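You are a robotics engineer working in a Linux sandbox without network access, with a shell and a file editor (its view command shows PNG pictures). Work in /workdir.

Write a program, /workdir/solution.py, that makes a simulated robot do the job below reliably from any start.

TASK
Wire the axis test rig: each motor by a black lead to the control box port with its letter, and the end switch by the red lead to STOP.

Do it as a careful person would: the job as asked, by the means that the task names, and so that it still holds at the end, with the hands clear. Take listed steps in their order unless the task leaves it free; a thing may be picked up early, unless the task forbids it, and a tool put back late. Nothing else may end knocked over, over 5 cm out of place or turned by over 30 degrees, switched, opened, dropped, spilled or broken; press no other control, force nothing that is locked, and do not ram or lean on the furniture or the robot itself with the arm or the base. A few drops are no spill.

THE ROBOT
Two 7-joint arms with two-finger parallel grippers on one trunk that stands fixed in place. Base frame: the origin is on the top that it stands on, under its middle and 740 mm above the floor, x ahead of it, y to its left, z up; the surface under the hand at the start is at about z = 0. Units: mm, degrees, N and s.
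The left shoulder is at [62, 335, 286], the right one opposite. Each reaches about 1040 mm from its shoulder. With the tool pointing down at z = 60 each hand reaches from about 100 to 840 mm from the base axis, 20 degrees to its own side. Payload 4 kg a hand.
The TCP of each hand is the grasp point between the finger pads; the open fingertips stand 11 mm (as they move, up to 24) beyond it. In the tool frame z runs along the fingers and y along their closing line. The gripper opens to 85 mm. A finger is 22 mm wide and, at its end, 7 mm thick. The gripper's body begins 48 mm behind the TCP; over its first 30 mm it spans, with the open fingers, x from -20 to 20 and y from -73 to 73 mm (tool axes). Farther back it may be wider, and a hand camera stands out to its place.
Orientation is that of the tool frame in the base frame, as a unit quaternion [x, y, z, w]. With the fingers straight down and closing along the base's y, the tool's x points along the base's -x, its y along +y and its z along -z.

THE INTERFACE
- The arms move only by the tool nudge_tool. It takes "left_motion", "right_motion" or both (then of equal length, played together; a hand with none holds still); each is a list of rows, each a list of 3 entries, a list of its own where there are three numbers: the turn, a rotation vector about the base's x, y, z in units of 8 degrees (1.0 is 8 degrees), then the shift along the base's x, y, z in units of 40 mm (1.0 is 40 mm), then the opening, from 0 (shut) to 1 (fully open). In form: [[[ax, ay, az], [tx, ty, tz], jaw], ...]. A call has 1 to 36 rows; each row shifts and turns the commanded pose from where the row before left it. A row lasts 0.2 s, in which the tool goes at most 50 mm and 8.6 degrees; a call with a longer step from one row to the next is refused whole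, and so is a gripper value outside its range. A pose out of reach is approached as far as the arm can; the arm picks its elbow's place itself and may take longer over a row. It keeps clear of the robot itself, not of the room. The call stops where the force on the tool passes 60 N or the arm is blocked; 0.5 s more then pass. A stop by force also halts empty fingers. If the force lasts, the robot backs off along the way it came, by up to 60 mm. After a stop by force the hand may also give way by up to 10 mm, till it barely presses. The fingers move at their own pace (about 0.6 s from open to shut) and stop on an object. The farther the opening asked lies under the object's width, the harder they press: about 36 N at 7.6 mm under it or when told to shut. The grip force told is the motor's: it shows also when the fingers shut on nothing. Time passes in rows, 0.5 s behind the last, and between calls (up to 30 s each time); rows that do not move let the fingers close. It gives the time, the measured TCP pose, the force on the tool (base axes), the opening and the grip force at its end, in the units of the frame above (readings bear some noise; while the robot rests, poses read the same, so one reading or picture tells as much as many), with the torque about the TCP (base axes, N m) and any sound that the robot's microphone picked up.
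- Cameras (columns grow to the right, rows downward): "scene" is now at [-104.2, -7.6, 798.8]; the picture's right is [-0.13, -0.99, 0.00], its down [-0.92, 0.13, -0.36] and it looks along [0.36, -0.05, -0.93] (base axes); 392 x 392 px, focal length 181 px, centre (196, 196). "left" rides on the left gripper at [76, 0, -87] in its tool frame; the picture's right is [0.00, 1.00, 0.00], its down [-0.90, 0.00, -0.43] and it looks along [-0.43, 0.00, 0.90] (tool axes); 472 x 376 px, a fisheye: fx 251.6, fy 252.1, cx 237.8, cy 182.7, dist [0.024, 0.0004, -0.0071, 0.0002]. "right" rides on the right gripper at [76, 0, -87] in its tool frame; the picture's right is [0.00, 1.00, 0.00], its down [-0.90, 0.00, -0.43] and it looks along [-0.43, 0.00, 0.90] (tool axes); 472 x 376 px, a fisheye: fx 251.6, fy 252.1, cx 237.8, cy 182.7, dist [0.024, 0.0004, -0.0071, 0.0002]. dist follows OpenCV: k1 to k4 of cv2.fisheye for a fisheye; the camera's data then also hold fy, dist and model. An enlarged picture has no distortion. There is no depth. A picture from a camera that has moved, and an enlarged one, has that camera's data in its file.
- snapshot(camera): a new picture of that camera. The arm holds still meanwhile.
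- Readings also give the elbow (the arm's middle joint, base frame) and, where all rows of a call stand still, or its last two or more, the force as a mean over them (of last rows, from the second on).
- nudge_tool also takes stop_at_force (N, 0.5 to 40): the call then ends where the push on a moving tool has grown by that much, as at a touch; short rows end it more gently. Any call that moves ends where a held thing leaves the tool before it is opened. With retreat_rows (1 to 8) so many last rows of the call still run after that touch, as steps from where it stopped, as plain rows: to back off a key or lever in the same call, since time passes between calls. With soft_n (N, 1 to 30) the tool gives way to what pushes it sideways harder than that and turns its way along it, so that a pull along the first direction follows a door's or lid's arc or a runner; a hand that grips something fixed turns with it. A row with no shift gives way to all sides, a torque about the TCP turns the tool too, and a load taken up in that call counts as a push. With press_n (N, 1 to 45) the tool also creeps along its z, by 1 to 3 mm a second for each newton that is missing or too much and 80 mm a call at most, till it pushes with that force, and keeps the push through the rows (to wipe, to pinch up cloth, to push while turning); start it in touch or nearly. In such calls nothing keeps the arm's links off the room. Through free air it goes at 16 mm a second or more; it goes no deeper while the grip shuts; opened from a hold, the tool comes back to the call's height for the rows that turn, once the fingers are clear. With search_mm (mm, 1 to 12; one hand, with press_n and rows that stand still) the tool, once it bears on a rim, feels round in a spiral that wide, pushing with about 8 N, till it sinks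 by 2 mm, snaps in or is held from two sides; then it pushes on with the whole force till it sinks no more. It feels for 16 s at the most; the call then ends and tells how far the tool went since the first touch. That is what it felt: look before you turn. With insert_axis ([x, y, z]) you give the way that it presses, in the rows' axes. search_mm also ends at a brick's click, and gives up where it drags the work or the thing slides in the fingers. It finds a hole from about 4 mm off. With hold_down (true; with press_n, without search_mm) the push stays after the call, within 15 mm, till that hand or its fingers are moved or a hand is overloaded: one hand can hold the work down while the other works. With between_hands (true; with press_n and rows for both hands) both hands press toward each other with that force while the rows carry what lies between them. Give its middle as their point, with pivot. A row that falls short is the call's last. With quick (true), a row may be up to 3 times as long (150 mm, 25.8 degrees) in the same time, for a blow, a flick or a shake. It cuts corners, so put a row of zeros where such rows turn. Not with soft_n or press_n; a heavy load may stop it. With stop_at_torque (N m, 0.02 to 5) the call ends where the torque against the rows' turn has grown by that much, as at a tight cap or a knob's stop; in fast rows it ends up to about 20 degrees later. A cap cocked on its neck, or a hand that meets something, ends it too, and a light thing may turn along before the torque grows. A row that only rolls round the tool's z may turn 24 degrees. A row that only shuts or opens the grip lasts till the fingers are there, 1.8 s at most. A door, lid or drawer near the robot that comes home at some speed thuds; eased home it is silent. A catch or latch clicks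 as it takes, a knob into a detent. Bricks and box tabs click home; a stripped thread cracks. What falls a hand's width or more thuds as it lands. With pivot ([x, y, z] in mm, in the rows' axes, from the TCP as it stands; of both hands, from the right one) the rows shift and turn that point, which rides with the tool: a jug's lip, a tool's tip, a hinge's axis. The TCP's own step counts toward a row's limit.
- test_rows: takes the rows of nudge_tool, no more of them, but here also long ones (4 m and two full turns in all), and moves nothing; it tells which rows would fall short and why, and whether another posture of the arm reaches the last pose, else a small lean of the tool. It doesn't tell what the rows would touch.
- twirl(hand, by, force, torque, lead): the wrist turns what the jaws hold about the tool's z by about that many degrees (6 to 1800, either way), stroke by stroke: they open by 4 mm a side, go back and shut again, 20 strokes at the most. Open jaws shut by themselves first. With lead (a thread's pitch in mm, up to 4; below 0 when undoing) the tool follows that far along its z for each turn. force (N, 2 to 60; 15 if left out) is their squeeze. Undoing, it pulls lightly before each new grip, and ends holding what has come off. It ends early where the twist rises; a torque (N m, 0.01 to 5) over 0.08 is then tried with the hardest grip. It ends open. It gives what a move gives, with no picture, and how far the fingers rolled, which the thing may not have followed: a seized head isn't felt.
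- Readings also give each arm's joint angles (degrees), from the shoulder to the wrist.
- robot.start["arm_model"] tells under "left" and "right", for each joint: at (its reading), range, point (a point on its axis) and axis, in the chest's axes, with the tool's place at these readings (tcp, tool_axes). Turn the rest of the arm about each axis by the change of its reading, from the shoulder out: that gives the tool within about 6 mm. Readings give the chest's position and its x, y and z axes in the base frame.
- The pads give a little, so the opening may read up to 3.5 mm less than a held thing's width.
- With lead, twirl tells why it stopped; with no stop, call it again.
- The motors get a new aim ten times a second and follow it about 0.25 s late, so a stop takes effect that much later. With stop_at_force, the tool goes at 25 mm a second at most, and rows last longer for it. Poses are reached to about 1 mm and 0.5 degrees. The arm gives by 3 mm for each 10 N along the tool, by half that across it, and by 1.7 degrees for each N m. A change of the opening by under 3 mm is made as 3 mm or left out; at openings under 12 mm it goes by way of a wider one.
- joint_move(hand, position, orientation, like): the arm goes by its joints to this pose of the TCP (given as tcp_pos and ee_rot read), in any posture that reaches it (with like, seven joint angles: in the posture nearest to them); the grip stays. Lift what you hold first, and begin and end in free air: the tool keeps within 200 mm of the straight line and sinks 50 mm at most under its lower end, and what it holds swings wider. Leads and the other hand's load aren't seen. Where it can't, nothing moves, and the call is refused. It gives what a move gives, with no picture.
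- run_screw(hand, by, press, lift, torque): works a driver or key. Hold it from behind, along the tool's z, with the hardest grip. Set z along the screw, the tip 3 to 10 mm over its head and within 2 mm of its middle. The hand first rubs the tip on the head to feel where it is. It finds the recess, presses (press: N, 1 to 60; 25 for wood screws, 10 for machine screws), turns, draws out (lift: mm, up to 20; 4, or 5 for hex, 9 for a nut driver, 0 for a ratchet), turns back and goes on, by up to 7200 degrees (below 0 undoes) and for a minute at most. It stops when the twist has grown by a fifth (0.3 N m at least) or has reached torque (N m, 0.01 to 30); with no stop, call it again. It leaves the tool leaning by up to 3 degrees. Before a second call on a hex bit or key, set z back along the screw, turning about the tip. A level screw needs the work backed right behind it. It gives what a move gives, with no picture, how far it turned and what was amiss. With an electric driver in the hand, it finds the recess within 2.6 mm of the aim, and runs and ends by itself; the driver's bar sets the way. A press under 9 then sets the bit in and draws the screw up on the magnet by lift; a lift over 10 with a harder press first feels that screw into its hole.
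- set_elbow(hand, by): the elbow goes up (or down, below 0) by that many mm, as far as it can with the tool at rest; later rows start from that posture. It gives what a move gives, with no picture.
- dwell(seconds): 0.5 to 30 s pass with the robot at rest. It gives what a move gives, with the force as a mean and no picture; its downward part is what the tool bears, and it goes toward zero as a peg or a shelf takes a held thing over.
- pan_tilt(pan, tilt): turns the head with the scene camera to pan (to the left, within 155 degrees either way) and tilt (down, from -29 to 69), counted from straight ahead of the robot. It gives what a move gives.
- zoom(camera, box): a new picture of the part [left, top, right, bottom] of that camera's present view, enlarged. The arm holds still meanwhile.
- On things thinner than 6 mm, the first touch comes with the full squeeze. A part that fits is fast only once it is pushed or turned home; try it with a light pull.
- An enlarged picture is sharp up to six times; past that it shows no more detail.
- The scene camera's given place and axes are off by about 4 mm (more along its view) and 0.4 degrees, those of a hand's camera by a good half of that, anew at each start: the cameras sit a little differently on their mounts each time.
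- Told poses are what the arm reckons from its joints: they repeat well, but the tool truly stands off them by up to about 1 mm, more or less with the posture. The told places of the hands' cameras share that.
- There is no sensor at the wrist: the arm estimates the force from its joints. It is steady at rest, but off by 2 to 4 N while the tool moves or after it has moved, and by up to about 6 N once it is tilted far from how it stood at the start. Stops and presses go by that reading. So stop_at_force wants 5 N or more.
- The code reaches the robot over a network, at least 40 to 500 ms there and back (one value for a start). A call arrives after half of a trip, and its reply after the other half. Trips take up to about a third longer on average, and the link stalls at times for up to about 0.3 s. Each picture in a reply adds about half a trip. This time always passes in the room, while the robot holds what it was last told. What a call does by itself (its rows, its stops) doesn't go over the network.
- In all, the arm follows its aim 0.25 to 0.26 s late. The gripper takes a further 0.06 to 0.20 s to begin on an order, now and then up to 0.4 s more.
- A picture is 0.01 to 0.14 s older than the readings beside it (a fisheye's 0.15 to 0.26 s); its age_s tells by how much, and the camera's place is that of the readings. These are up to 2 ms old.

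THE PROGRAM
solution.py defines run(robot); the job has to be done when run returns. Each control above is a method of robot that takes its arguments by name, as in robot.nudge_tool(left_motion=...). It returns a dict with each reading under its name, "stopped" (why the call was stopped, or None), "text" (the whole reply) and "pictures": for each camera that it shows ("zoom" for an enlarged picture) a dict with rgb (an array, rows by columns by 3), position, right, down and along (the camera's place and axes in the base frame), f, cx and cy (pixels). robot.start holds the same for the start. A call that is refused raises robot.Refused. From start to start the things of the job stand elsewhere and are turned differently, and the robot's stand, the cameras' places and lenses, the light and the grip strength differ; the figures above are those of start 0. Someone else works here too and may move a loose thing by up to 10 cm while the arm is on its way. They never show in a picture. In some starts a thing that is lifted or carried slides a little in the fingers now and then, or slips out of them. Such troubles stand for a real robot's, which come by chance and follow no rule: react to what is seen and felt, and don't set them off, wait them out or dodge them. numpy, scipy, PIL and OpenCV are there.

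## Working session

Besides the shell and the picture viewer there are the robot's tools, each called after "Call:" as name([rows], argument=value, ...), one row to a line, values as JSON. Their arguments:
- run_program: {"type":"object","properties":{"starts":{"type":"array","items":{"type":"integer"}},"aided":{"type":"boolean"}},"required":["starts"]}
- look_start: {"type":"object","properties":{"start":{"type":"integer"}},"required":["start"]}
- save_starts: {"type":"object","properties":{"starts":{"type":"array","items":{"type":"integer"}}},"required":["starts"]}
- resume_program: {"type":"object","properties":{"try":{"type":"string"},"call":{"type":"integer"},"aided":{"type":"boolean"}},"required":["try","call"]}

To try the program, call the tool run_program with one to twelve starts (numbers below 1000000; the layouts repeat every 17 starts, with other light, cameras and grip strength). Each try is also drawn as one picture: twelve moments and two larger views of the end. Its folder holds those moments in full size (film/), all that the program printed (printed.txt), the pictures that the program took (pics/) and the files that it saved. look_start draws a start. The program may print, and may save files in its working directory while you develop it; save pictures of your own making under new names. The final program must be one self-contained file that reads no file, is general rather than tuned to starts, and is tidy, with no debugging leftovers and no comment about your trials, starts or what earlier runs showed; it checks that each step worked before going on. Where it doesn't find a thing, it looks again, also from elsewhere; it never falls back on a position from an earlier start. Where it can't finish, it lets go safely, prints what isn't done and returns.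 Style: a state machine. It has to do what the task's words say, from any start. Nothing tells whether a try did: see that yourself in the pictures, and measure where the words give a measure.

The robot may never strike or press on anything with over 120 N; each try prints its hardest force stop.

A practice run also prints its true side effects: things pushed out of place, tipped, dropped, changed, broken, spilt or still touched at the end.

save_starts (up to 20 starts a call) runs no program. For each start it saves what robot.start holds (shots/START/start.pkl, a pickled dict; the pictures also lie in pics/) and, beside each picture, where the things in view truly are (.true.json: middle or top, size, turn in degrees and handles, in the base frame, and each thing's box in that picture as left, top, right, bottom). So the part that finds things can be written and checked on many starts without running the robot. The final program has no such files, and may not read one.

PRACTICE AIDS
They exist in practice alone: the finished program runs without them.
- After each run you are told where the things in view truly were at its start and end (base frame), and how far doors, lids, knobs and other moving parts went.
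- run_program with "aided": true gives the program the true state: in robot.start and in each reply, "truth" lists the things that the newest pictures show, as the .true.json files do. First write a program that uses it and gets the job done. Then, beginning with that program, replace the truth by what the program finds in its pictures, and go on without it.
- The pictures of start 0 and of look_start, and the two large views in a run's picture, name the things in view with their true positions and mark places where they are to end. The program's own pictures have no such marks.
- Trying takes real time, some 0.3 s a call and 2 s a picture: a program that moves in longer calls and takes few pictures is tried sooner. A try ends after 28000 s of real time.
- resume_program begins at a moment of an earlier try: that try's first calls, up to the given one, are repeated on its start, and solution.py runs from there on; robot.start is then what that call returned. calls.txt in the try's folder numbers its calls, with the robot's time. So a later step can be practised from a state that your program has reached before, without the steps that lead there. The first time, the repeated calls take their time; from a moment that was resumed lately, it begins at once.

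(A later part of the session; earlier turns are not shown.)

View /workdir/dev/a.png

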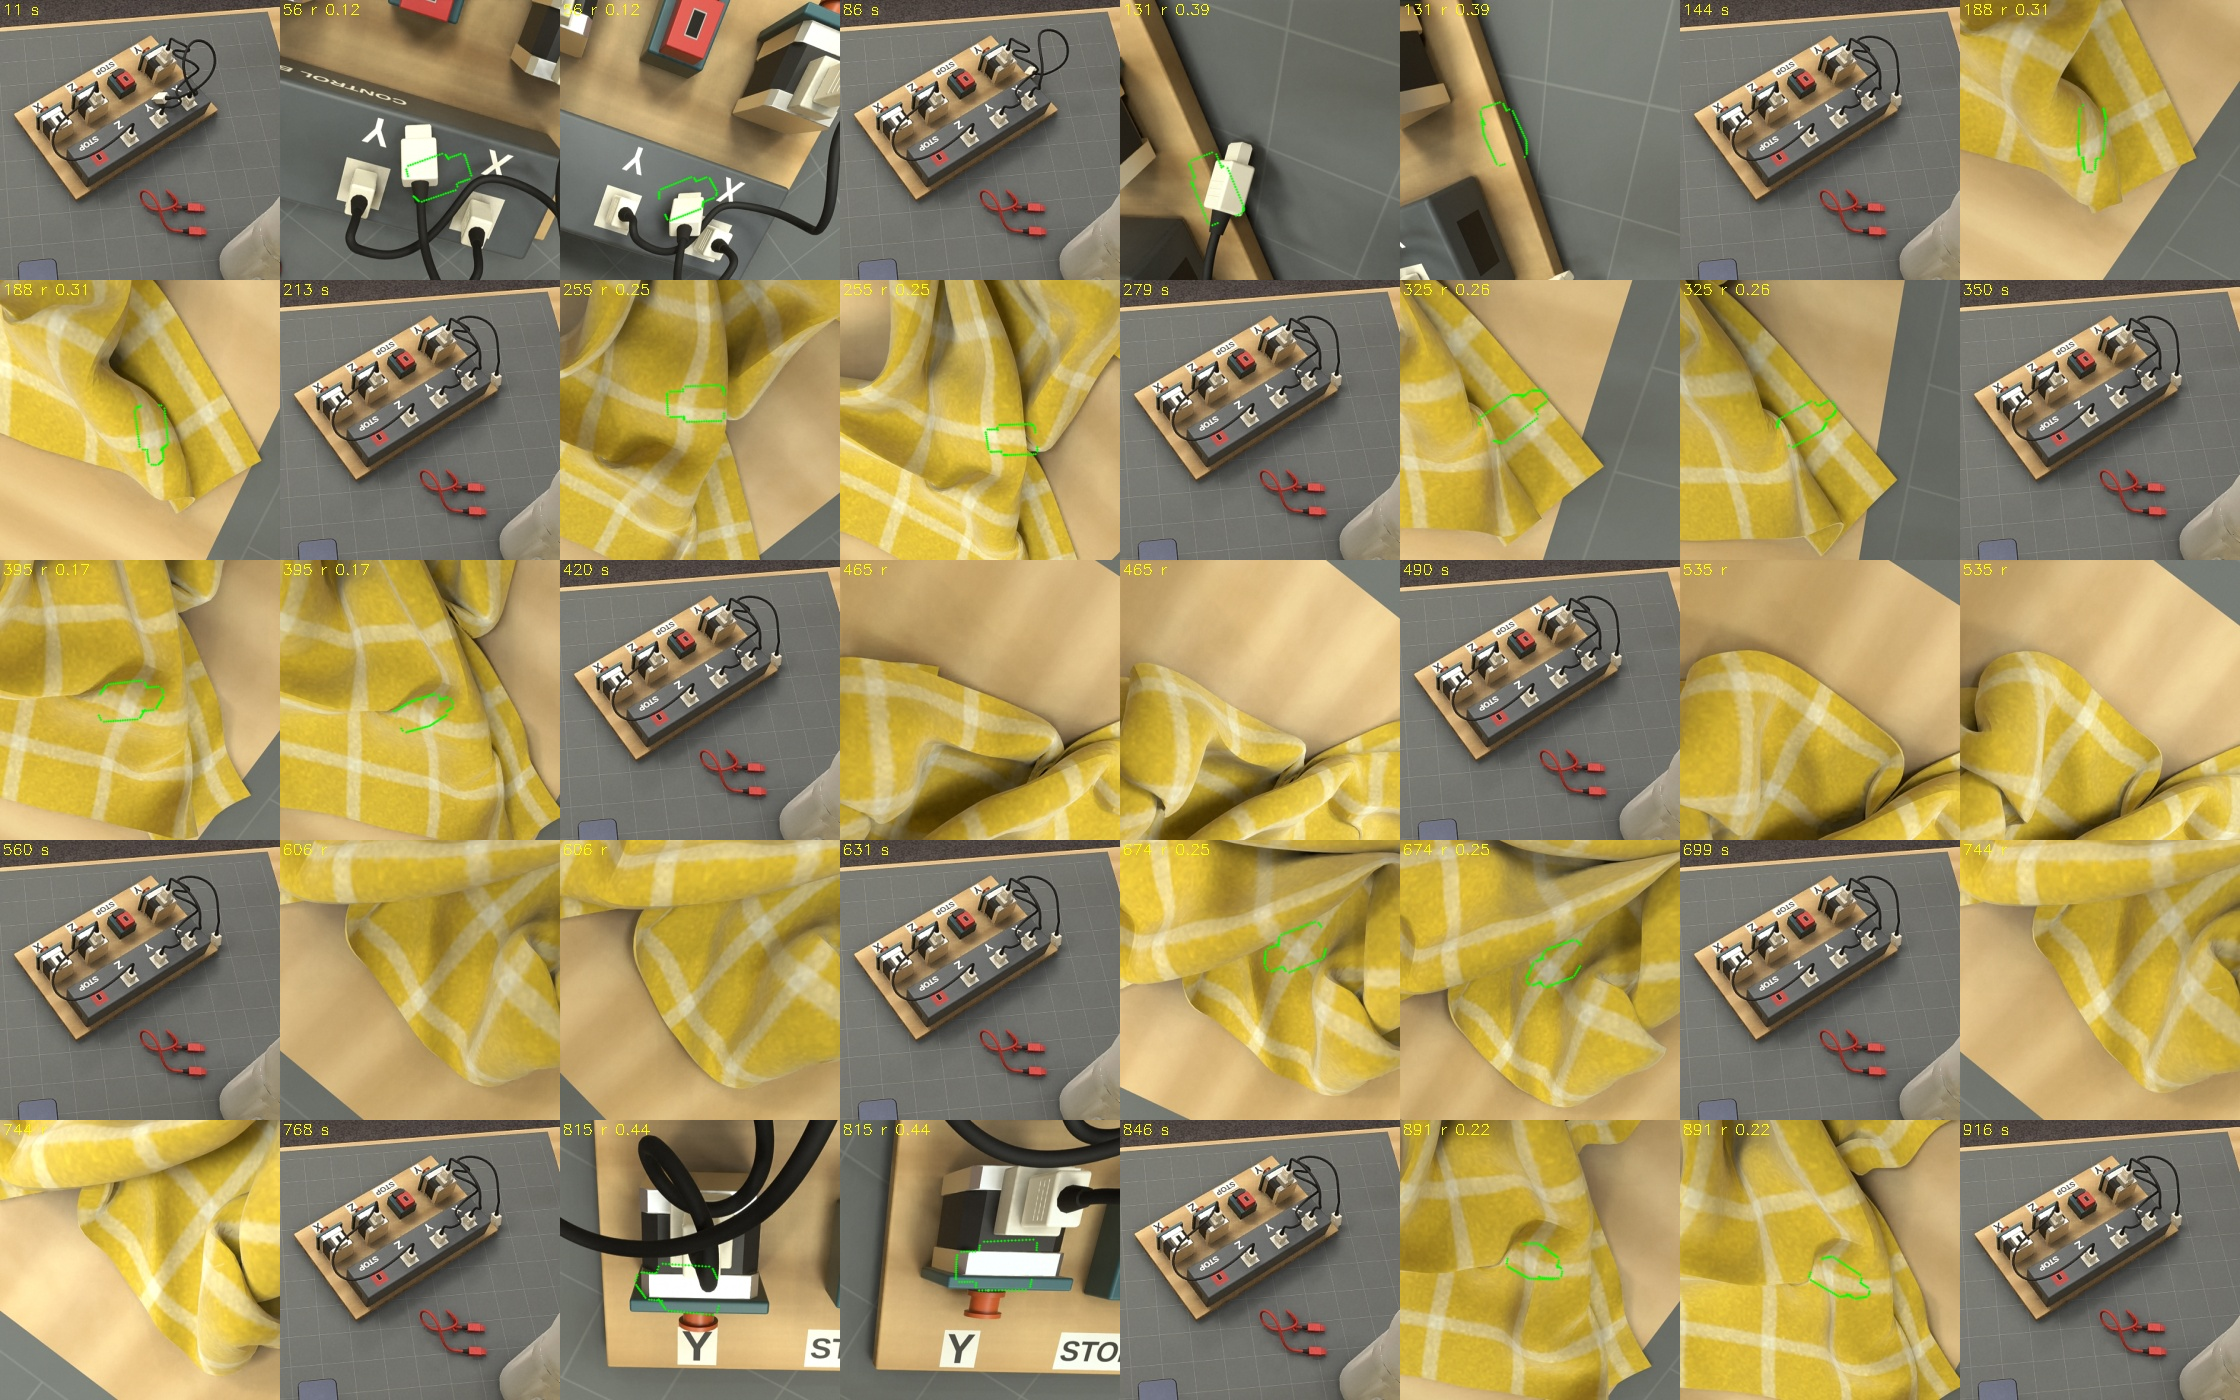

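```bash
cd /workdir; ls; ls dev | head -100; wc -l src/*.py; cat src/00_head.py src/10_geometry.py src/20_arm.py
```

```text
debug.txt
dev
pics
runs
shots
solution.py
src
start0
a.png
arm5.json
b.png
build.sh
cache_011_start0.pkl
cache_011_start1.pkl
cache_011_start13.pkl
cache_011_start4.pkl
cache_012_start10.pkl
cache_012_start2.pkl
cache_012_start3.pkl
cache_012_start5.pkl
cache_012_start7.pkl
cache_012_start9.pkl
collect1.py
collect2.py
collect3.py
data.py
dn.py
dv.sh
e28.py
e29.py
e30.py
e31.py
e32.py
f_028_start26_539.pkl
fit2.py
fix_015_10.pkl
fix_015_13.pkl
fix_015_3.pkl
fix_015_4.pkl
fix_015_5.pkl
fix_015_7.pkl
geo.py
hang.pkl
hook.py
ins.py
land.py
lib0.py
lib1.py
m1.py
mkstate.py
mont.py
mont0.png
mont1.png
p1.py
p_job.py
p_push.py
p_rock.py
p_strip.py
probe.sh
s1.py
s2.py
src_015
src_017
src_021
src_028
st.sh
state.pkl
sub.py
t1.py
t10.py
t11.py
t12.py
t13.py
t14.py
t15.py
t16.py
t17.py
t2.py
t3.py
t30.py
t31.py
t32.py
t33.py
t34.py
t4.py
t5.py
t6.py
t7.py
t8.py
t9.py
t_pinch.py
t_strip.py
v1.py
v2.py
v3.py
v4.py
v5.py
v6.py
v7.py
v8.py
    17 src/00_head.py
    67 src/10_geometry.py
    83 src/20_arm.py
   276 src/30_motion.py
   124 src/40_camera.py
    57 src/45_topview.py
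   183 src/50_rig.py
   171 src/55_plug.py
   134 src/57_held.py
   253 src/60_plan.py
   113 src/65_table.py
    58 src/67_stray.py
   662 src/70_job.py
  2198 total
"""Wires the axis test rig."""
import contextlib
import itertools
from dataclasses import dataclass

import cv2
import numpy as np
from numpy.linalg import inv, norm
from scipy import ndimage, optimize, sparse
from scipy.spatial.transform import Rotation

HANDS = ("left", "right")
SIDE = {"left": 1, "right": -1}
OTHER = {"left": "right", "right": "left"}
UP = np.array([0.0, 0.0, 1.0])


# ---------------------------------------------------------------- geometry
# Poses are 4 x 4 matrices in the base frame; lengths are in mm.

def unit(v):
    v = np.asarray(v, float)
    return v / np.maximum(np.linalg.norm(v, axis=-1, keepdims=True), 1e-9)


def heading(degrees):
    """The level unit vector that points that way."""
    a = np.radians(degrees)
    return np.array([np.cos(a), np.sin(a), 0.0])


def pose(point, z, x):
    """The pose at a point, with this z axis and its x axis as near to x as can be."""
    z = unit(z)
    x = unit(np.asarray(x, float) - z * np.dot(x, z))
    T = np.eye(4)
    T[:3] = np.stack([x, np.cross(z, x), z, point], 1)
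    return T


def step(shift=(0, 0, 0), turn=(0, 0, 0)):
    """The pose that is shifted, and turned by a rotation vector in degrees."""
    T = np.eye(4)
    T[:3, :3] = Rotation.from_rotvec(np.asarray(turn, float), degrees=True).as_matrix()
    T[:3, 3] = shift
    return T


def moved(T, shift):
    """The pose T, shifted along the base's axes."""
    return step(shift) @ T


def apply(T, points):
    return np.asarray(points, float) @ np.swapaxes(T[..., :3, :3], -1, -2) + (
        T[:3, 3] if T.ndim == 2 else T[..., None, :3, 3])


def turn_between(A, B):
    """The rotation vector (degrees, base axes) that turns pose A into pose B."""
    return Rotation.from_matrix(B[..., :3, :3] @ np.swapaxes(A[..., :3, :3], -1, -2)).as_rotvec(degrees=True)


def blend(A, B, count, long_way=False):
    """Poses from A (left out) to B: a straight line, an even lean of z and an even roll about z."""
    axis = np.cross(A[:3, 2], B[:3, 2])
    lean = unit(axis) * np.arctan2(norm(axis), A[:3, 2] @ B[:3, 2])
    x = Rotation.from_rotvec(lean).apply(A[:3, 0])
    roll = np.arctan2(np.cross(x, B[:3, 0]) @ B[:3, 2], x @ B[:3, 0])
    if long_way:
        roll -= 2 * np.pi * np.sign(roll)
    s = np.arange(1, count + 1)[:, None] / count
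    T = np.tile(np.eye(4), (count, 1, 1))
    T[:, :3, :3] = (Rotation.from_rotvec(s * lean).as_matrix() @ A[:3, :3]
                    @ Rotation.from_rotvec(s * [0, 0, roll]).as_matrix())
    T[:, :3, 3] = A[:3, 3] + s * (B[:3, 3] - A[:3, 3])
    return T


def box_distance(T, half, points):
    """How far points are from the box with its middle at pose T."""
    d = np.abs((points - T[:3, 3]) @ T[:3, :3]) - half
    return norm(np.maximum(d, 0), axis=-1) + np.minimum(d.max(-1), 0)


# ---------------------------------------------------------------- the arms' model

# Balls (x, y, z, radius) that cover a hand in its tool frame, without the fingertips.
HAND_BALLS = np.array([
    [0, 0, -15, 22], [0, 38, -42, 24], [0, -38, -42, 24], [0, 0, -78, 42], [0, 0, -128, 42],
    [78, 0, -98, 25], [55, 25, -155, 28], [55, -25, -155, 28], [-42, 0, -105, 25],
    [0, 0, -190, 40], [0, 0, -250, 40]], float)
# Balls along an arm: share of the upper arm, share of the forearm, radius.
ARM_BALLS = np.array([[0, 0, 78], [.25, 0, 58], [.5, 0, 50], [.75, 0, 50], [1, 0, 58],
                      [1, .25, 47], [1, .5, 42], [1, .75, 42], [1, 1, 50]])
RADII = np.r_[ARM_BALLS[:, 2], HAND_BALLS[:, 3]]
# The head's post as boxes: middle and half size.
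POST = [((0, 0, 28), (50, 50, 28)), ((5, 0, 82), (55, 28, 26)), ((-15, 0, 450), (35, 22, 350))]


class Arm:
    """Kinematics of one arm, for many postures at a time (radians)."""

    def __init__(self, model, chest):
        self.at = np.radians(model["at"])
        self.low, self.high = np.radians(model["range"]).T
        self.points = np.array(model["point"]) + chest
        self.axes = unit(model["axis"])
        self.tool = pose(np.array(model["tcp"]) + chest, model["tool_axes"][2], model["tool_axes"][0])
        self.skew = np.array([np.cross(np.eye(3), a) for a in self.axes])
        self.column = self.points[1] * np.array([[1, 1, s] for s in (.15, .43, .72)])

    def forward(self, q):
        """Tool poses, and the joints' points and axes."""
        d = (q - self.at)[..., None, None]
        turns = np.eye(3) + np.sin(d) * self.skew + (1 - np.cos(d)) * (self.skew @ self.skew)
        R, t = np.tile(np.eye(3), (len(q), 1, 1)), np.zeros((len(q), 3))
        points, axes = np.zeros((2, len(q), 7, 3))
        for j in range(7):
            points[:, j], axes[:, j] = R @ self.points[j] + t, R @ self.axes[j]
            R = R @ turns[:, j]
            t = points[:, j] - R @ self.points[j]
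        T = np.tile(np.eye(4), (len(q), 1, 1))
        T[:, :3, :3], T[:, :3, 3] = R @ self.tool[:3, :3], R @ self.tool[:3, 3] + t
        return T, points, axes

    def solve(self, q, goals, rounds):
        """Steps postures toward tool poses, shunning the joints' ends. Gives them and how far they miss."""
        for i in range(rounds + 1):
            T, points, axes = self.forward(q)
            error = np.c_[(goals[:, :3, 3] - T[:, :3, 3]) / 300, np.radians(turn_between(T, goals))]
            miss = 300 * norm(error, axis=1)
            if i == rounds:
                return q, miss
            error *= np.minimum(1, 150 / np.maximum(miss, 1e-6))[:, None]
            J = np.concatenate([np.cross(axes, T[:, None, :3, 3] - points) / 300, axes], 2)
            push = 0.3 * (np.maximum(self.low + 0.35 - q, 0) - np.maximum(q - self.high + 0.35, 0))
            Jt = np.swapaxes(J, 1, 2)
            rest = error[..., None] - Jt @ push[..., None]
            q = q + push + (J @ np.linalg.solve(Jt @ J + 0.002 * np.eye(6), rest))[..., 0]
            q = np.clip(q, self.low, self.high)

    def seeds(self, goals):
        """Elbow-up postures to start the search from, eight for each tool pose."""
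        wrist = apply(goals, [[0, 0, -310]])[:, 0] - self.points[1]
        swing = -np.arctan2(wrist[:, 1], wrist[:, 0]) * -self.axes[0, 2]
        shapes = np.radians([[s, 40, t, 95, 0, 45, r] for s, t in ((0, 0), (35, -50), (-35, 50), (0, 180))
                             for r in (-90, 90)])
        q = np.tile(shapes, (len(goals), 1, 1))
        q[..., 0] += swing[:, None]
        return np.clip((q + np.pi) % (2 * np.pi) - np.pi, self.low, self.high)

    def balls(self, q):
        """The middles of the balls that cover the arm and its hand."""
        T, points, _ = self.forward(q)
        shoulder, elbow, wrist = (points[:, None, j] for j in (1, 3, 5))
        links = shoulder + ARM_BALLS[:, :1] * (elbow - shoulder) + ARM_BALLS[:, 1:2] * (wrist - elbow)
        return np.concatenate([links, apply(T, HAND_BALLS[:, :3])], 1)

    def slack(self, q):
        """Degrees to the nearest end of a joint."""
        return np.degrees(np.minimum(q - self.low, self.high - q).min(-1))


def oddness(q):
    """How far postures are from the plain elbow-up one, as a small cost."""
    return 0.08 * (np.abs(q[:, [0, 2]]).sum(1) + np.abs(q[:, 1] - 0.7))
```

```bash
cd /workdir; cat src/70_job.py
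```

```text
# ---------------------------------------------------------------- the job

MOST_SETBACKS = 24
MOST_ROUNDS = 13  # how often the work on one plug may be begun
MOST_MISSES = 5  # pushes at a socket, before the plug is laid down and taken anew
# Pushes (N), each with a twist of the plug (degrees); they are tried in turn until it snaps home.
PUSHES = ((18, 0), (25, 0), (25, 3), (25, -6), (25, 9), (25, -12), (25, 6), (32, 0), (39, 0), (45, 0))
GIVE = 0.15  # mm that the arm yields to each newton across the tool; along it, twice that
ON_RIM = 6.7  # a lightly pressed plug that stands higher than this has not found its slot
# How far a plug may have shifted and turned in the fingers since it was last seen.
UNMOVED, NUDGED, SLID = (0.3, 0.3, 0.3, 0.5, 0.5, 0.5), (2.5, 1.5, 2.5, 3, 8, 3), (8, 2, 8, 4, 40, 8)


class Job:
    """The state machine: each state is a method that returns the next one."""

    def __init__(self, robot):
        self.robot = robot
        self.mover = Mover(robot)
        self.eyes = Eyes(robot, self.mover)
        self.rig = self.table = self.planner = None
        self.pairs = []  # ports with the sockets that they are to be wired to
        self.pair = ()  # the two in work
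        self.target = self.anchor = None  # the socket to fill, and where the lead's other end is seated
        self.loose = []  # the plugs of the target's colour that lie about
        self.strangers = []  # those that lay there before the lead in work was laid out
        self.landing = None  # where that lead's free plug was laid
        self.hang = HANG  # how far that plug hung below the other
        self.sights = None  # the pictures of a search, once there has been one in this round
        self.pick = self.grip = self.pulled = self.posture = self.way = self.seat = None
        self.phantoms = []  # what looked like a plug from afar but not from near
        self.shunned = []  # places where picking went wrong, and with which hand
        self.setbacks = self.stuck = 0
        self.rounds = self.failures = self.doubts = self.misses = self.sweeps = self.pulls = 0  # with the plug in work
        self.crumpled = CRUMPLED  # lowered with each try at straightening its lead
        self.chance = np.random.default_rng(0)

    def run(self):
        state = self.find_rig
        while state and self.setbacks <= MOST_SETBACKS and self.rounds <= MOST_ROUNDS:
            dbg("STATE", state.__name__)
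            try:
                state = state()
            except (Setback, self.robot.Refused) as why:
                print(f"{state.__name__}: {why}")
                self.setbacks += 1
                self.failures += 1
                state = self.recover
        if state:
            self.give_up()
        undone = sum(not socket.filled for pair in self.pairs for socket in pair)
        print("All leads are wired." if self.pairs and not undone else
              f"Not done: {undone} plugs are not in their sockets." if self.pairs else
              "Not done: the rig and its letters could not be made out.")

    # -- looking

    def from_head(self):
        return [self.eyes.take("scene", tile, 240) for tile in TILES]

    def overview(self):
        for hand in HANDS:
            self.mover.park(hand)
        return self.from_head()

    def look_from(self, hand, target, radius, distance, yaw, lean):
        """A hand's picture of a place, from as near to that direction as the arm can get; or None."""
        changes = np.array(list(itertools.product((0, 50), (0, -25, 25), (0, -15, 15), (0, -15, 15))))
        poses = np.array([view_pose(target, *(change + [distance, yaw, lean, 0])) for change in changes])
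        try:
            self.mover.go_to_one(hand, poses[:, None], -np.abs(changes) @ (1 / np.array([200, 100, 50, 60])))
        except Setback:
            return None
        return self.eyes.take(hand, target, radius)

    def closer_overview(self):
        """Pictures of the table by the hands, which see behind what hides things from the head."""
        pictures = []
        for hand, spots in (("left", TILES[1:3] + TILES[5:]), ("right", TILES[:1] + TILES[3:5])):
            for spot in spots:
                spot = spot * [1, 0.7, 1] + [60, 0, 0]
                pictures.append(self.look_from(hand, spot, 260, 400, 50 * self.setbacks, 15))
            self.mover.park(hand)
        return [picture for picture in pictures if picture]

    def all_round(self, middle, distance, radius=150):
        """Pictures of a place by the head and by both hands."""
        pictures = [self.eyes.take("scene", middle, radius + 20)]
        for hand in HANDS:
            for yaw, lean in ((90, 20), (0, -5), (270, 20), (180, 0)):
                pictures.append(self.look_from(hand, middle, radius, distance, yaw + 10 * self.setbacks, lean))
            self.mover.park(hand)
        return [picture for picture in pictures if picture]

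    def find_rig(self):
        """Finds the rig, measures its sockets from all round and reads the letters."""
        for look in (self.overview, self.closer_overview):
            T, red_port = find_box(look())
            if T is not None:
                break
        else:
            raise Setback("the control box is not to be seen")
        rig = Rig(T, red_port)
        self.mover.things = [rig.body]
        pictures = self.all_round(apply(T, (0, 0, 55)), 330 if self.rig else 230)
        if self.rig:
            self.rig.pose = T
            self.rig.calibrate(pictures, {}, 12)
            return self.look_over
        if not (rig.calibrate(pictures, self.eyes.fixes, 18) and rig.find_parts(pictures)
                and rig.calibrate(pictures, self.eyes.fixes, 4)):
            raise Setback("the rig's sockets are not all to be seen")
        self.pairs = rig.pairs(pictures)
        if not self.pairs:
            raise Setback("the letters are not legible")
        self.rig, rig.bare = rig, (pictures, rig.pose)
        dbg("RIG", rig.pose[:3, 3], [(a.spot, b.spot) for a, b in self.pairs], self.eyes.fixes)
        return self.survey

    def survey(self):
        """Makes sure that the rig stands where it stood."""
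        pictures = self.overview()
        T, _ = find_box(pictures)
        dbg("BOX", T is not None and ((T - self.rig.pose)[:2, 3], turn_between(T, self.rig.pose)[2]))
        show([self.eyes.take("scene", apply(self.rig.pose, (0, 60, 50)), 230)])
        if T is not None and not self.rig.stands_at(T):
            return self.find_rig
        return self.look_over(pictures)

    def look_over(self, pictures=None):
        """Looks over the table and chooses the next socket."""
        pictures = pictures or self.overview()
        self.mover.things, self.stuck = [self.rig.body], 0
        self.table = Table(pictures, self.rig, self.mover)
        open_pairs = [pair for pair in self.pairs if not all(socket.filled for socket in pair)]
        if self.mover.pops or not open_pairs:
            return self.inspect
        if sum(socket.filled for socket in self.pair) != 1:
            self.pair = max(open_pairs, key=lambda pair: any(socket.filled for socket in pair))
            self.landing = self.rig.at(min(self.pair, key=lambda socket: socket.filled))[:3, 3]
        self.target, other = sorted(self.pair, key=lambda socket: socket.filled)
        self.rounds += 1
        socket = self.rig.at(self.target)
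        if other.filled:
            reach = max(min(TETHER, self.hang + 45) - 8 * self.failures, norm(self.target.spot - other.spot) + 20, 190)
            self.anchor, drops = Anchor(apply(self.rig.at(other), (BODY + BOOT + 10) * UP), reach), [(0, None)]
        else:
            self.anchor, drops = None, self.table.drops(socket, HANG)
        self.planner = Planner(self.mover, socket, self.anchor, drops)
        self.loose, self.sights = self.table.plugs(self.target.colour), None
        dbg("TARGET", self.target.spot, drops)
        return self.choose

    def search(self):
        """Looks for the plugs again, from close by."""
        self.sights = self.closer_overview() if self.anchor is None else self.all_round(self.anchor.point, 330, 250)
        self.loose = Table(self.sights, self.rig, self.mover).plugs(self.target.colour)
        return self.choose

    def inspect(self):
        """Looks whether every plug is still in its socket."""
        pictures = self.all_round(apply(self.rig.pose, (0, 0, 55)), 330)
        show(pictures)
        emptied, self.mover.pops = self.rig.emptied(pictures, self.mover.pops), 0
        for socket in emptied:
            socket.filled = False
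        if emptied:
            raise Setback("a plug has come out of its socket")
        return None if all(socket.filled for pair in self.pairs for socket in pair) else self.look_over

    # -- picking

    def candidates(self):
        """The loose plugs that would do for the target."""
        dbg("PLUGS", [(p.middle[:2].round().tolist(), round(float(p.score), 2)) for p in self.loose])
        plugs = [plug for plug in self.loose if plug.score > 0.8 or not any(map(plug.lies_like, self.phantoms))]
        if self.anchor is None:
            count = sum(socket.colour == self.target.colour and not socket.filled
                        for pair in self.pairs for socket in pair)
            return plugs[:count + 1]
        new = [plug for plug in plugs if norm(plug.middle - self.anchor.point) < 330
               and norm(plug.middle - self.landing) < 200 and not any(map(plug.lies_like, self.strangers))]
        return sorted(new, key=lambda plug: norm(plug.middle - self.landing) - 200 * plug.score)[:1]

    def tries(self, plug, hands=HANDS):
        """How often picking has gone wrong where this plug lies."""
        return sum(norm(plug.middle - place) < 20 and hand in hands for place, hand in self.shunned)

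    def plan_pick(self, hand, plug, by_front, tries):
        """After several failures the plug is first laid elsewhere."""
        return None if by_front and tries % 5 > 2 else self.planner.pick(hand, plug, by_front, tries)

    def choose(self):
        """Chooses a plug, a hand and a grasp; a plug that shows less clearly has to wait."""
        plugs = self.candidates()
        tries = min(map(self.tries, plugs), default=0)
        if tries > 1 and not self.sights:
            return self.search
        if tries > 3 and tries % 2 == 0 and self.anchor:
            return self.fetch
        for clear, by_front in itertools.product((True, False), repeat=2):
            picks = [self.plan_pick(hand, set_down(plug, plug.middle + UP), by_front, self.tries(plug))
                     for plug in plugs if (plug.score - 0.04 * self.tries(plug) > 0.7) == clear for hand in HANDS]
            picks = [pick for pick in picks if pick]
            if picks:
                self.pick = max(picks, key=lambda pick: (
                    pick.worth + 4 * pick.plug.score - self.table.crowding(pick.plug)
                    - self.tries(pick.plug) - self.tries(pick.plug, [pick.hand]) / 2))
                dbg("PICK", self.pick.hand, self.pick.plug.middle, self.pick.worth, by_front)
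                return self.measure
        return self.search if not self.sights else self.fetch if self.anchor else self.find_none

    def find_none(self):
        """Forgets what was ruled out, so that the next round looks at everything again."""
        self.rounds += 1
        self.phantoms.clear()
        self.shunned += [(plug.middle, None) for plug in self.loose]
        raise Setback(f"no {self.target.colour} plug is to be had")

    def look_closely(self, hand, plug, tries):
        """The plug as a hand sees it from where it stands and from aside; None if there is no plug."""
        mover, over = self.mover, self.mover.tool(hand)
        pictures = [self.eyes.take(hand, plug.middle, 60)]
        shifts = np.array([100 * heading(a) + rise * UP for a in range(0, 360, 30) for rise in (20, 60)])
        sides = np.array([blend(over, moved(over, shift), 3) for shift in shifts])
        _, ease = mover.try_out(hand, sides)
        sight = unit((sides[:, -1] @ CAMERA_IN_TOOL)[:, :3, 3] - plug.middle)
        worth = np.minimum(ease, 0.4) + sight[:, 2] - 2 * sight @ unit(pictures[0].eye - plug.middle)
        worth += np.abs(shifts @ over[:3, 1]) / 500 - np.maximum(shifts @ over[:3, 0], 0) / 100
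        worth += 0.3 * tries * self.chance.random(len(sides))
        worth -= 2 * (box_distance(*self.rig.body, sides[:, -1, :3, 3] * [1, 1, 0]) < 20)
        guard = GUARD if box_distance(*self.rig.body, plug.middle) < 60 else None
        mover.attempt(hand, sides[np.argmax(worth + 9 * (ease > 0))], guard=guard)
        pictures.append(self.eyes.take(hand, plug.middle, 60))
        mover.follow(hand, [over], guard=guard)
        first = spot_plug(pictures[0], plug)
        second = first and spot_plug(pictures[1], first)
        found = second and measure_plug(pictures, [first, second])
        dbg("FIT lying", found and (found.score, found.pose[:3].T.ravel())); show(pictures, found)
        return found if found and found.score > 0.45 else None

    def measure(self):
        """Looks at the chosen plug from two sides and plans the grasp anew."""
        hand, tries = self.pick.hand, self.tries(self.pick.plug)
        self.shunned.append((self.pick.plug.middle, hand))
        self.mover.reach(hand, pick_path(self.pick.grasp, self.anchor)[0], self.pick.posture)
        plug = self.look_closely(hand, self.pick.plug, tries)
        if not plug:
            self.phantoms.append(self.pick.plug)
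            raise Setback("there is no plug where one was seen")
        if plug.score < 0.55:
            raise Setback("the plug's outline is unclear")
        self.pick = (self.pick.by_front and self.plan_pick(hand, plug, True, tries)
                     or self.plan_pick(hand, plug, False, tries))
        if not self.pick:
            raise Setback("the plug lies awkwardly for this hand")
        return self.pick_up

    def fetch(self):
        """Grabs a stray plug from straight above, to lay it on the table."""
        mover = self.mover
        strays = [plug for plug in find_strays(self.sights, self.rig, self.target.colour, self.anchor.point)
                  if plug.score > 0.42 and all(norm((plug.middle - other.middle)[:2]) > 15 for other in self.strangers)]
        dbg("STRAYS", [(p.middle, p.score) for p in strays])
        if not strays:
            return self.find_none
        lump = max(strays, key=lambda plug: plug.score - 0.06 * self.tries(plug))
        tries, high = self.tries(lump), max(lump.middle[2] + 100, 150)

        def ways_to(plug):
            worth, poses, openings = map(np.array, zip(*grabs(plug, self.rig)))
            paths = np.array([[moved(T, UP * (z - T[2, 3])) for z in (high, max(T[2, 3], 90))] for T in poses])
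            return paths, worth + 0.3 * tries * self.chance.random(len(worth)), poses, openings

        paths, worth, _, _ = ways_to(lump)
        hand = max(HANDS, key=lambda hand: (mover.postures(hand, paths)[2] + worth).max() - self.tries(lump, [hand]))
< truncated lines 279-371 >
...e)]
        pictures = []
        for goal in (aside, tool):
            pictures.append(self.eyes.take("scene", np.mean(points, axis=0) - 140 * UP, 270))
            mover.follow(grip.hand, [goal], 20, GUARD)
        self.check_grip()
        hang = measure_hang(pictures, points, grip.colour)
        dbg_hang(hang, pictures, points)
        self.hang = np.clip(hang - 15, 170, HANG) if hang else HANG
        return self.trail if (hang or 150) < self.crumpled else self.hand_over

    def trail(self):
        """Trails a crumpled lead onto the table, where the other hand can pinch it."""
        mover, grip = self.mover, self.grip
        self.crumpled -= 25
        options = self.table.trail_corners(grip, mover.tool(grip.hand), 110)
        corners = mover.best_way(grip.hand, options, (12, 2, 2, 3), lambda paths: 0)
        mover.follow(grip.hand, route(corners[:-1]), 25, GUARD)
        self.check_grip()
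        self.landing, self.pulled, self.pulls = (corners[-3] @ grip.frame)[:3, 3] * [1, 1, 0], corners[-1], 0
        return self.pinch

    def pinch(self):
        """Takes hold of the trailed lead, as near to its far end as there is room."""
        mover, helper = self.mover, OTHER[self.grip.hand]
        self.pulls += 1
        for yaw in np.roll((0, 180, 90, 270), 1 - self.pulls):
            picture = self.look_from(helper, self.landing, 150, 260, yaw, 0)
            options = self.table.pinches(picture, self.landing, self.grip) if picture else []
            if picture: show_pinches(picture, options)
            if options:
                break
        else:
            raise Setback("the trailed lead is not to be seen")
        paths = np.array([[moved(T, 70 * UP), moved(T, 35 * UP), T] for _, T in options])
        mover.set_jaw(helper, 32)
        k = mover.go_to_one(helper, paths, 3 * np.array([worth for worth, _ in options]))
        mover.follow(helper, [moved(paths[k, -1], 20 * UP)], 10, GUARD)
        mover.attempt(helper, [moved(paths[k, -1], -2 * UP)], 2.5, 5)
        mover.set_jaw(helper, 0)
        dbg("PINCH", k, options[k][0], mover.tool(helper)[:3, 3], mover.width(helper))
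        return self.pull

    def pull(self):
        """Draws the cord taut. Once the whole of it has been, lifts the lead to lay it down anew."""
        mover, hand, helper = self.mover, self.grip.hand, OTHER[self.grip.hand]
        taut = 0
        if mover.width(helper) > 1.2:
            mover.attempt(hand, [self.pulled], 4, 7)
            self.landing = mover.tool(helper)[:3, 3] * [1, 1, 0]
            cord = (mover.tool(hand) @ self.grip.frame)[:3, 3] - self.landing
            taut = norm(cord) if mover.now["stopped"] else np.inf
            dbg("PULLED", norm(cord), taut)
            show([self.eyes.take("scene", (mover.tool(hand) + mover.tool(helper))[:3, 3] / 2, 200)])
            mover.attempt(hand, [moved(mover.tool(hand), -25 * unit(cord))], 10)
        self.let_go(helper)
        self.withdraw(helper)
        self.check_grip()
        if taut < 290 and self.pulls < 4:
            return self.pinch
        mover.park(helper)
        tool = mover.tool(hand)
        lifts = [moved(tool, UP * (HIGH - tool[2, 3]) - [0, SIDE[hand] * back, 0]) for back in (100, 200, 0)]
        mover.follow(hand, [mover.freest(hand, lifts)], 25, GUARD)
        self.check_grip()
        return self.lay_down

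    # -- handing over

    def present(self):
        """Holds the plug out to where the other hand can get behind it."""
        mover, giver = self.mover, self.grip.hand
        for _, _, way, self.posture in self.planner.meetings(self.grip, mover.joints(giver), mover.tool(giver)[None]):
            if mover.in_reach(giver, np.concatenate([way, way[-1:] @ RETREAT])):
                mover.follow(giver, way, 30, GUARD)
                self.check_grip()
                return self.size_up if self.anchor is None else self.hand_over
        raise Setback("the hands can't meet")

    def see_held(self, *cameras):
        """Measures how the plug sits in the fingers, as the first camera has it.

        One camera alone tells less than two did. Then the old pose stands while it fits nearly as well,
        and at first also where a cord hides the plug."""
        self.mover.rest()
        self.check_grip()
        grip = self.grip
        tool = self.mover.tool(grip.hand)
        pictures = [self.eyes.take(camera, apply(tool @ grip.frame, (0, 0, -6)), 35) for camera in cameras]
        fits = [fit_held(pictures, grip.colour, grip.roll, tool @ grip.frame, spread)
                for spread in (UNMOVED, NUDGED, SLID)]
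        scores = np.array([score for _, score in fits]) + (0, 0.02, 0)
        if len(cameras) == 1:
            scores += np.r_[0.13, -0.15 * (scores[1:] < 0.63)]
        frame, score = fits[scores.argmax()][0], scores.max()
        change = inv(tool @ grip.frame) @ frame
        dbg("FIT held", cameras, (100 * scores).round(), change[:3, 3], turn_between(np.eye(4), change)); show_held(pictures, grip, frame, score)
        if score < 0.38 + 0.12 * len(cameras) - 0.03 * min(self.doubts, 4):
            if len(cameras) > 1 or self.misses > 1:
                self.doubts += 1
                raise Setback("the plug is not to be made out in the fingers")
        else:
            grip.frame = inv(tool) @ frame

    def hand_over(self):
        mover, grip = self.mover, self.grip
        giver, taker = grip.hand, OTHER[grip.hand]
        mover.set_jaw(taker, 38)
        mover.reach(taker, mover.tool(giver) @ grip.frame @ TAKEN @ BACKED, self.posture)
        self.see_held(taker, giver)
        covered = -apply(inv(grip.frame), [(-11, 0, FINGERTIP), (-11, 0, FINGERTIP - 16)])[:, 2].min()
        pitch = grip.frame[2, 2]
        dbg("COVERED", covered, pitch)
        if not (2 < covered < 11.5 and -0.6 < pitch < 0.5):
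            raise Setback("the plug has slid too far in the fingers")
        tool = mover.tool(giver)
        held = tool @ grip.frame
        axis = held[:3, 2] - max(pitch - 0.17, 0) * tool[:3, 2]
        tips = apply(held, (0, 0, -covered - 2.5))
        take = pose(tips, axis, np.cross(tool[:3, 1], axis)) @ step((0, 0, -FINGERTIP))
        mover.follow(taker, [take @ BACKED, take @ step((0, 0, -15))], 20, GUARD)
        mover.follow(taker, [take], 5, GUARD)
        mover.set_jaw(taker, 0)
        if abs(mover.width(taker) - mover.width(giver)) > 1.5:
            raise Setback(f"the fingers closed to {mover.width(taker)} mm, not on the plug alone")
        self.grip = rear_grip(taker, grip.colour, inv(take) @ held, grip.roll)
        self.let_go(giver, RETREAT)
        self.see_held(taker, giver)
        self.let_go(giver)
        mover.park(giver)
        return self.carry

    # -- plugging in

    def carry(self):
        mover, hand = self.mover, self.grip.hand
        if self.anchor is None:
            self.strangers = self.loose + Table(self.from_head(), self.rig, mover).plugs(self.grip.colour)
            self.planner.drops = self.table.drops(self.rig.at(self.target), self.hang) + [
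                (worth - 0.6, drop) for worth, drop in self.planner.drops]
        for way, drop in self.planner.carries(hand, mover.tool(hand), self.grip.plug)[:10]:
            if mover.in_reach(hand, np.concatenate([way, moved(way[-1:], -HOVER * UP)])):
                self.way = way
                mover.follow(hand, way, 25, GUARD)
                if self.anchor is None:
                    self.landing = drop * [1, 1, 0]; dbg('DROP', drop)
                self.misses = self.sweeps = 0
                return self.aim_plug
        raise Setback("the arm can't take the plug to the socket")

    def aim_plug(self):
        """Lines the plug up with the slot, as the hand's own camera sees both."""
        hand = self.grip.hand
        self.see_held(hand)
        socket = self.rig.at(self.target)
        picture = self.eyes.take(hand, socket[:3, 3], 40)
        pixel = find_slot(picture, socket, self.target.colour, 11)
        dbg("SLOTSCORE", slot_scores(picture, socket, self.target.colour, (2, 2))[0].max())
        if pixel is not None:
            ray = picture.ray(pixel)
            found = picture.eye + ray * (socket[2, 3] - picture.eye[2]) / ray[2]
            dbg("SLOT", found - socket[:3, 3])
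            socket[:3, 3] = found
        else:
            show([picture])
        hover = min(hover_poses(socket, self.grip.plug), key=lambda T: norm(turn_between(T, self.mover.tool(hand))))
        self.seat = moved(hover, -HOVER * UP)
        return self.sweep if pixel is None and self.sweeps < 2 + 2 * self.misses else self.insert

    def sweep(self):
        """Wipes the plug's tip across the socket, to push aside a cord that lies on it."""
        mover, hand = self.mover, self.grip.hand
        way = 21 * self.seat[:3, :3] @ heading((0, 180, 90, 270)[self.sweeps % 4] + 45 * (self.sweeps // 4))
        self.sweeps += 1
        low = moved(self.seat, (TONGUE + 1.5) * UP)
        mover.follow(hand, [moved(low, 20 * UP - way)], 10, GUARD)
        mover.attempt(hand, [moved(low, -way), moved(low, way)], 4, 5)
        mover.follow(hand, [moved(mover.tool(hand), 20 * UP), moved(self.seat, HOVER * UP)], 10, GUARD)
        return self.aim_plug

    def press(self, force, shift=(0, 0, 0), twist=0, **options):
        """Presses the held plug down, with a shift sideways and a twist; gives how high it then stands."""
        hand = self.grip.hand
        count = max(4, abs(twist))
        rows = [[[0, 0, twist / 8 / count], [shift[0] / 40 / count, shift[1] / 40 / count, 0], 0]] * count
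        if twist:
            options["pivot"] = (self.mover.tool(hand)[:3, :3] @ self.grip.frame[:3, 3]).tolist()
        self.mover.send(hand, rows + [[[0, 0, 0], [0, 0, 0], 0]] * 6, press_n=force, insert_axis=[0, 0, -1], **options)
        dbg("PUSH", force, twist, "search_mm" in options, (inv(self.seat) @ self.mover.tool(hand))[:3, 3], "snap" in self.mover.now["text"])
        return self.mover.tool(hand)[2, 3] - self.seat[2, 3]

    def insert(self):
        """Feels the plug into the slot and presses harder and harder until it snaps home.

        Under the push the arm also gives sideways, which would cock the plug; that is steered out.
        A plug that sticks all the same is twisted a little to and fro."""
        mover, hand = self.mover, self.grip.hand
        start = moved(self.seat, (TONGUE + 4) * UP)
        mover.follow(hand, [start], 10, GUARD)
        mover.settle(hand, start)
        mover.rest()
        idle, snaps = mover.force(hand), mover.snaps
        dbg("START", (inv(self.seat) @ mover.tool(hand))[:3, 3], turn_between(self.seat, mover.tool(hand)))
        mover.attempt(hand, [self.seat], 5, 6)
        dbg("TOUCH", (inv(self.seat) @ mover.tool(hand))[:3, 3])
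        foot = mover.tool(hand)
        height = self.press(12)
        if mover.snaps == snaps and height > ON_RIM:
            height = self.press(18, search_mm=3.5)
            foot = mover.tool(hand)
        for push, twist in PUSHES:
            if mover.snaps > snaps or height < -3.5 or (push > 25 and height > min(ON_RIM - 2 + self.misses, ON_RIM)):
                break
            drift = (mover.tool(hand) - foot) @ self.grip.frame[:, 3] - GIVE * np.r_[mover.force(hand) - idle, 0]
            height = self.press(push, np.clip(-drift, -1.5, 1.5).tolist(), twist)
        for _ in range(4):
            load = (mover.force(hand) - idle)[2]
            if load > 5:
                mover.send(hand, [[[0, 0, 0], [0, 0, 2 * GIVE * load / 40], 0]])
        if mover.snaps > snaps:
            return self.release
        if not mover.attempt(hand, [moved(self.seat, HOVER * UP)], 2.5, GUARD) and abs(height) < 2.5:
            mover.attempt(hand, [moved(self.seat, height * UP)], 2.5)
            return self.release
        self.misses += 1
        if self.misses >= MOST_MISSES or height < -3.5:
            raise Setback("the plug does not go in")
        return self.aim_plug

    def release(self):
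        """Lets go of the seated plug and slips the hand sideways out of the cord's arch."""
        mover, hand = self.mover, self.grip.hand
        self.target.filled, self.grip, self.way = True, None, None
        self.shunned.clear()
        self.rounds, self.failures, self.doubts, self.crumpled = 0, 0, 0, CRUMPLED
        mover.set_jaw(hand, 28)
        aside, out = side_path(mover.tool(hand))
        away = 0 if self.anchor is None else 35 * unit((aside[:3, 3] - self.anchor.point) * [1, 1, 0])
        mover.attempt(hand, [aside, moved(out, away)], 4, 7)
        self.withdraw(hand)
        return self.survey

    def withdraw(self, hand):
        """Raises a hand; where a cord holds it back, it yields, sinks a little and turns out of the loop."""
        mover = self.mover
        for turn, lean in ((80, 0), (0, 35), (-140, 0), (0, -35), (140, 0), (80, 0)):
            if mover.back_off(hand, 6):
                return
            pull = mover.force(hand) * [1, 1, 0]
            dbg("SNAG", mover.force(hand), pull @ mover.tool(hand)[:3, :3])
            mover.attempt(hand, [moved(mover.tool(hand), np.clip(6 * pull, -20, 20) - 30 * UP)], 5, 7)
            side = 1 if self.anchor is None else -np.sign(apply(inv(mover.tool(hand)), self.anchor.point)[1])
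            mover.attempt(hand, [mover.tool(hand) @ step(turn=(side * lean, 0, side * turn))], 10, 7)
            ahead = -25 if pull @ mover.tool(hand)[:3, 0] < -2 else 40
            mover.attempt(hand, [mover.tool(hand) @ step((ahead, 0, 0))], 10, 7)
        raise Setback(f"the {hand} hand is caught in a cord")

    def clear_away(self, hand):
        if self.mover.jaw[hand] < 1:
            self.let_go(hand)
        self.withdraw(hand)
        self.mover.park(hand)

    def recover(self):
        """Gets the hands free after a setback. A plug that is still held is laid down, or else let go."""
        mover = self.mover
        self.stuck += 1
        if self.grip and self.way is not None:
            mover.retrace(self.grip.hand, self.way)
        if self.grip and self.stuck > 3:
            tool = mover.tool(self.grip.hand)
            mover.attempt(self.grip.hand, [moved(tool, UP * min(0, 130 - tool[2, 3]))], 5, 6)
        if self.grip and (self.stuck > 3 or mover.width(self.grip.hand) < THICK - 2.5):
            self.grip = None
        self.way = None
        for hand in HANDS:
            if not (self.grip and self.grip.hand == hand):
                self.clear_away(hand)
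        return self.lay_down if self.grip else self.survey if self.rig else self.find_rig

    def give_up(self):
        """Lays down what is held and takes the hands away."""
        with contextlib.suppress(Setback, self.robot.Refused):
            if self.recover() == self.lay_down:
                self.lay_down()
        for hand in HANDS:
            with contextlib.suppress(Setback, self.robot.Refused):
                self.clear_away(hand)


def run(robot):
    Job(robot).run()
```

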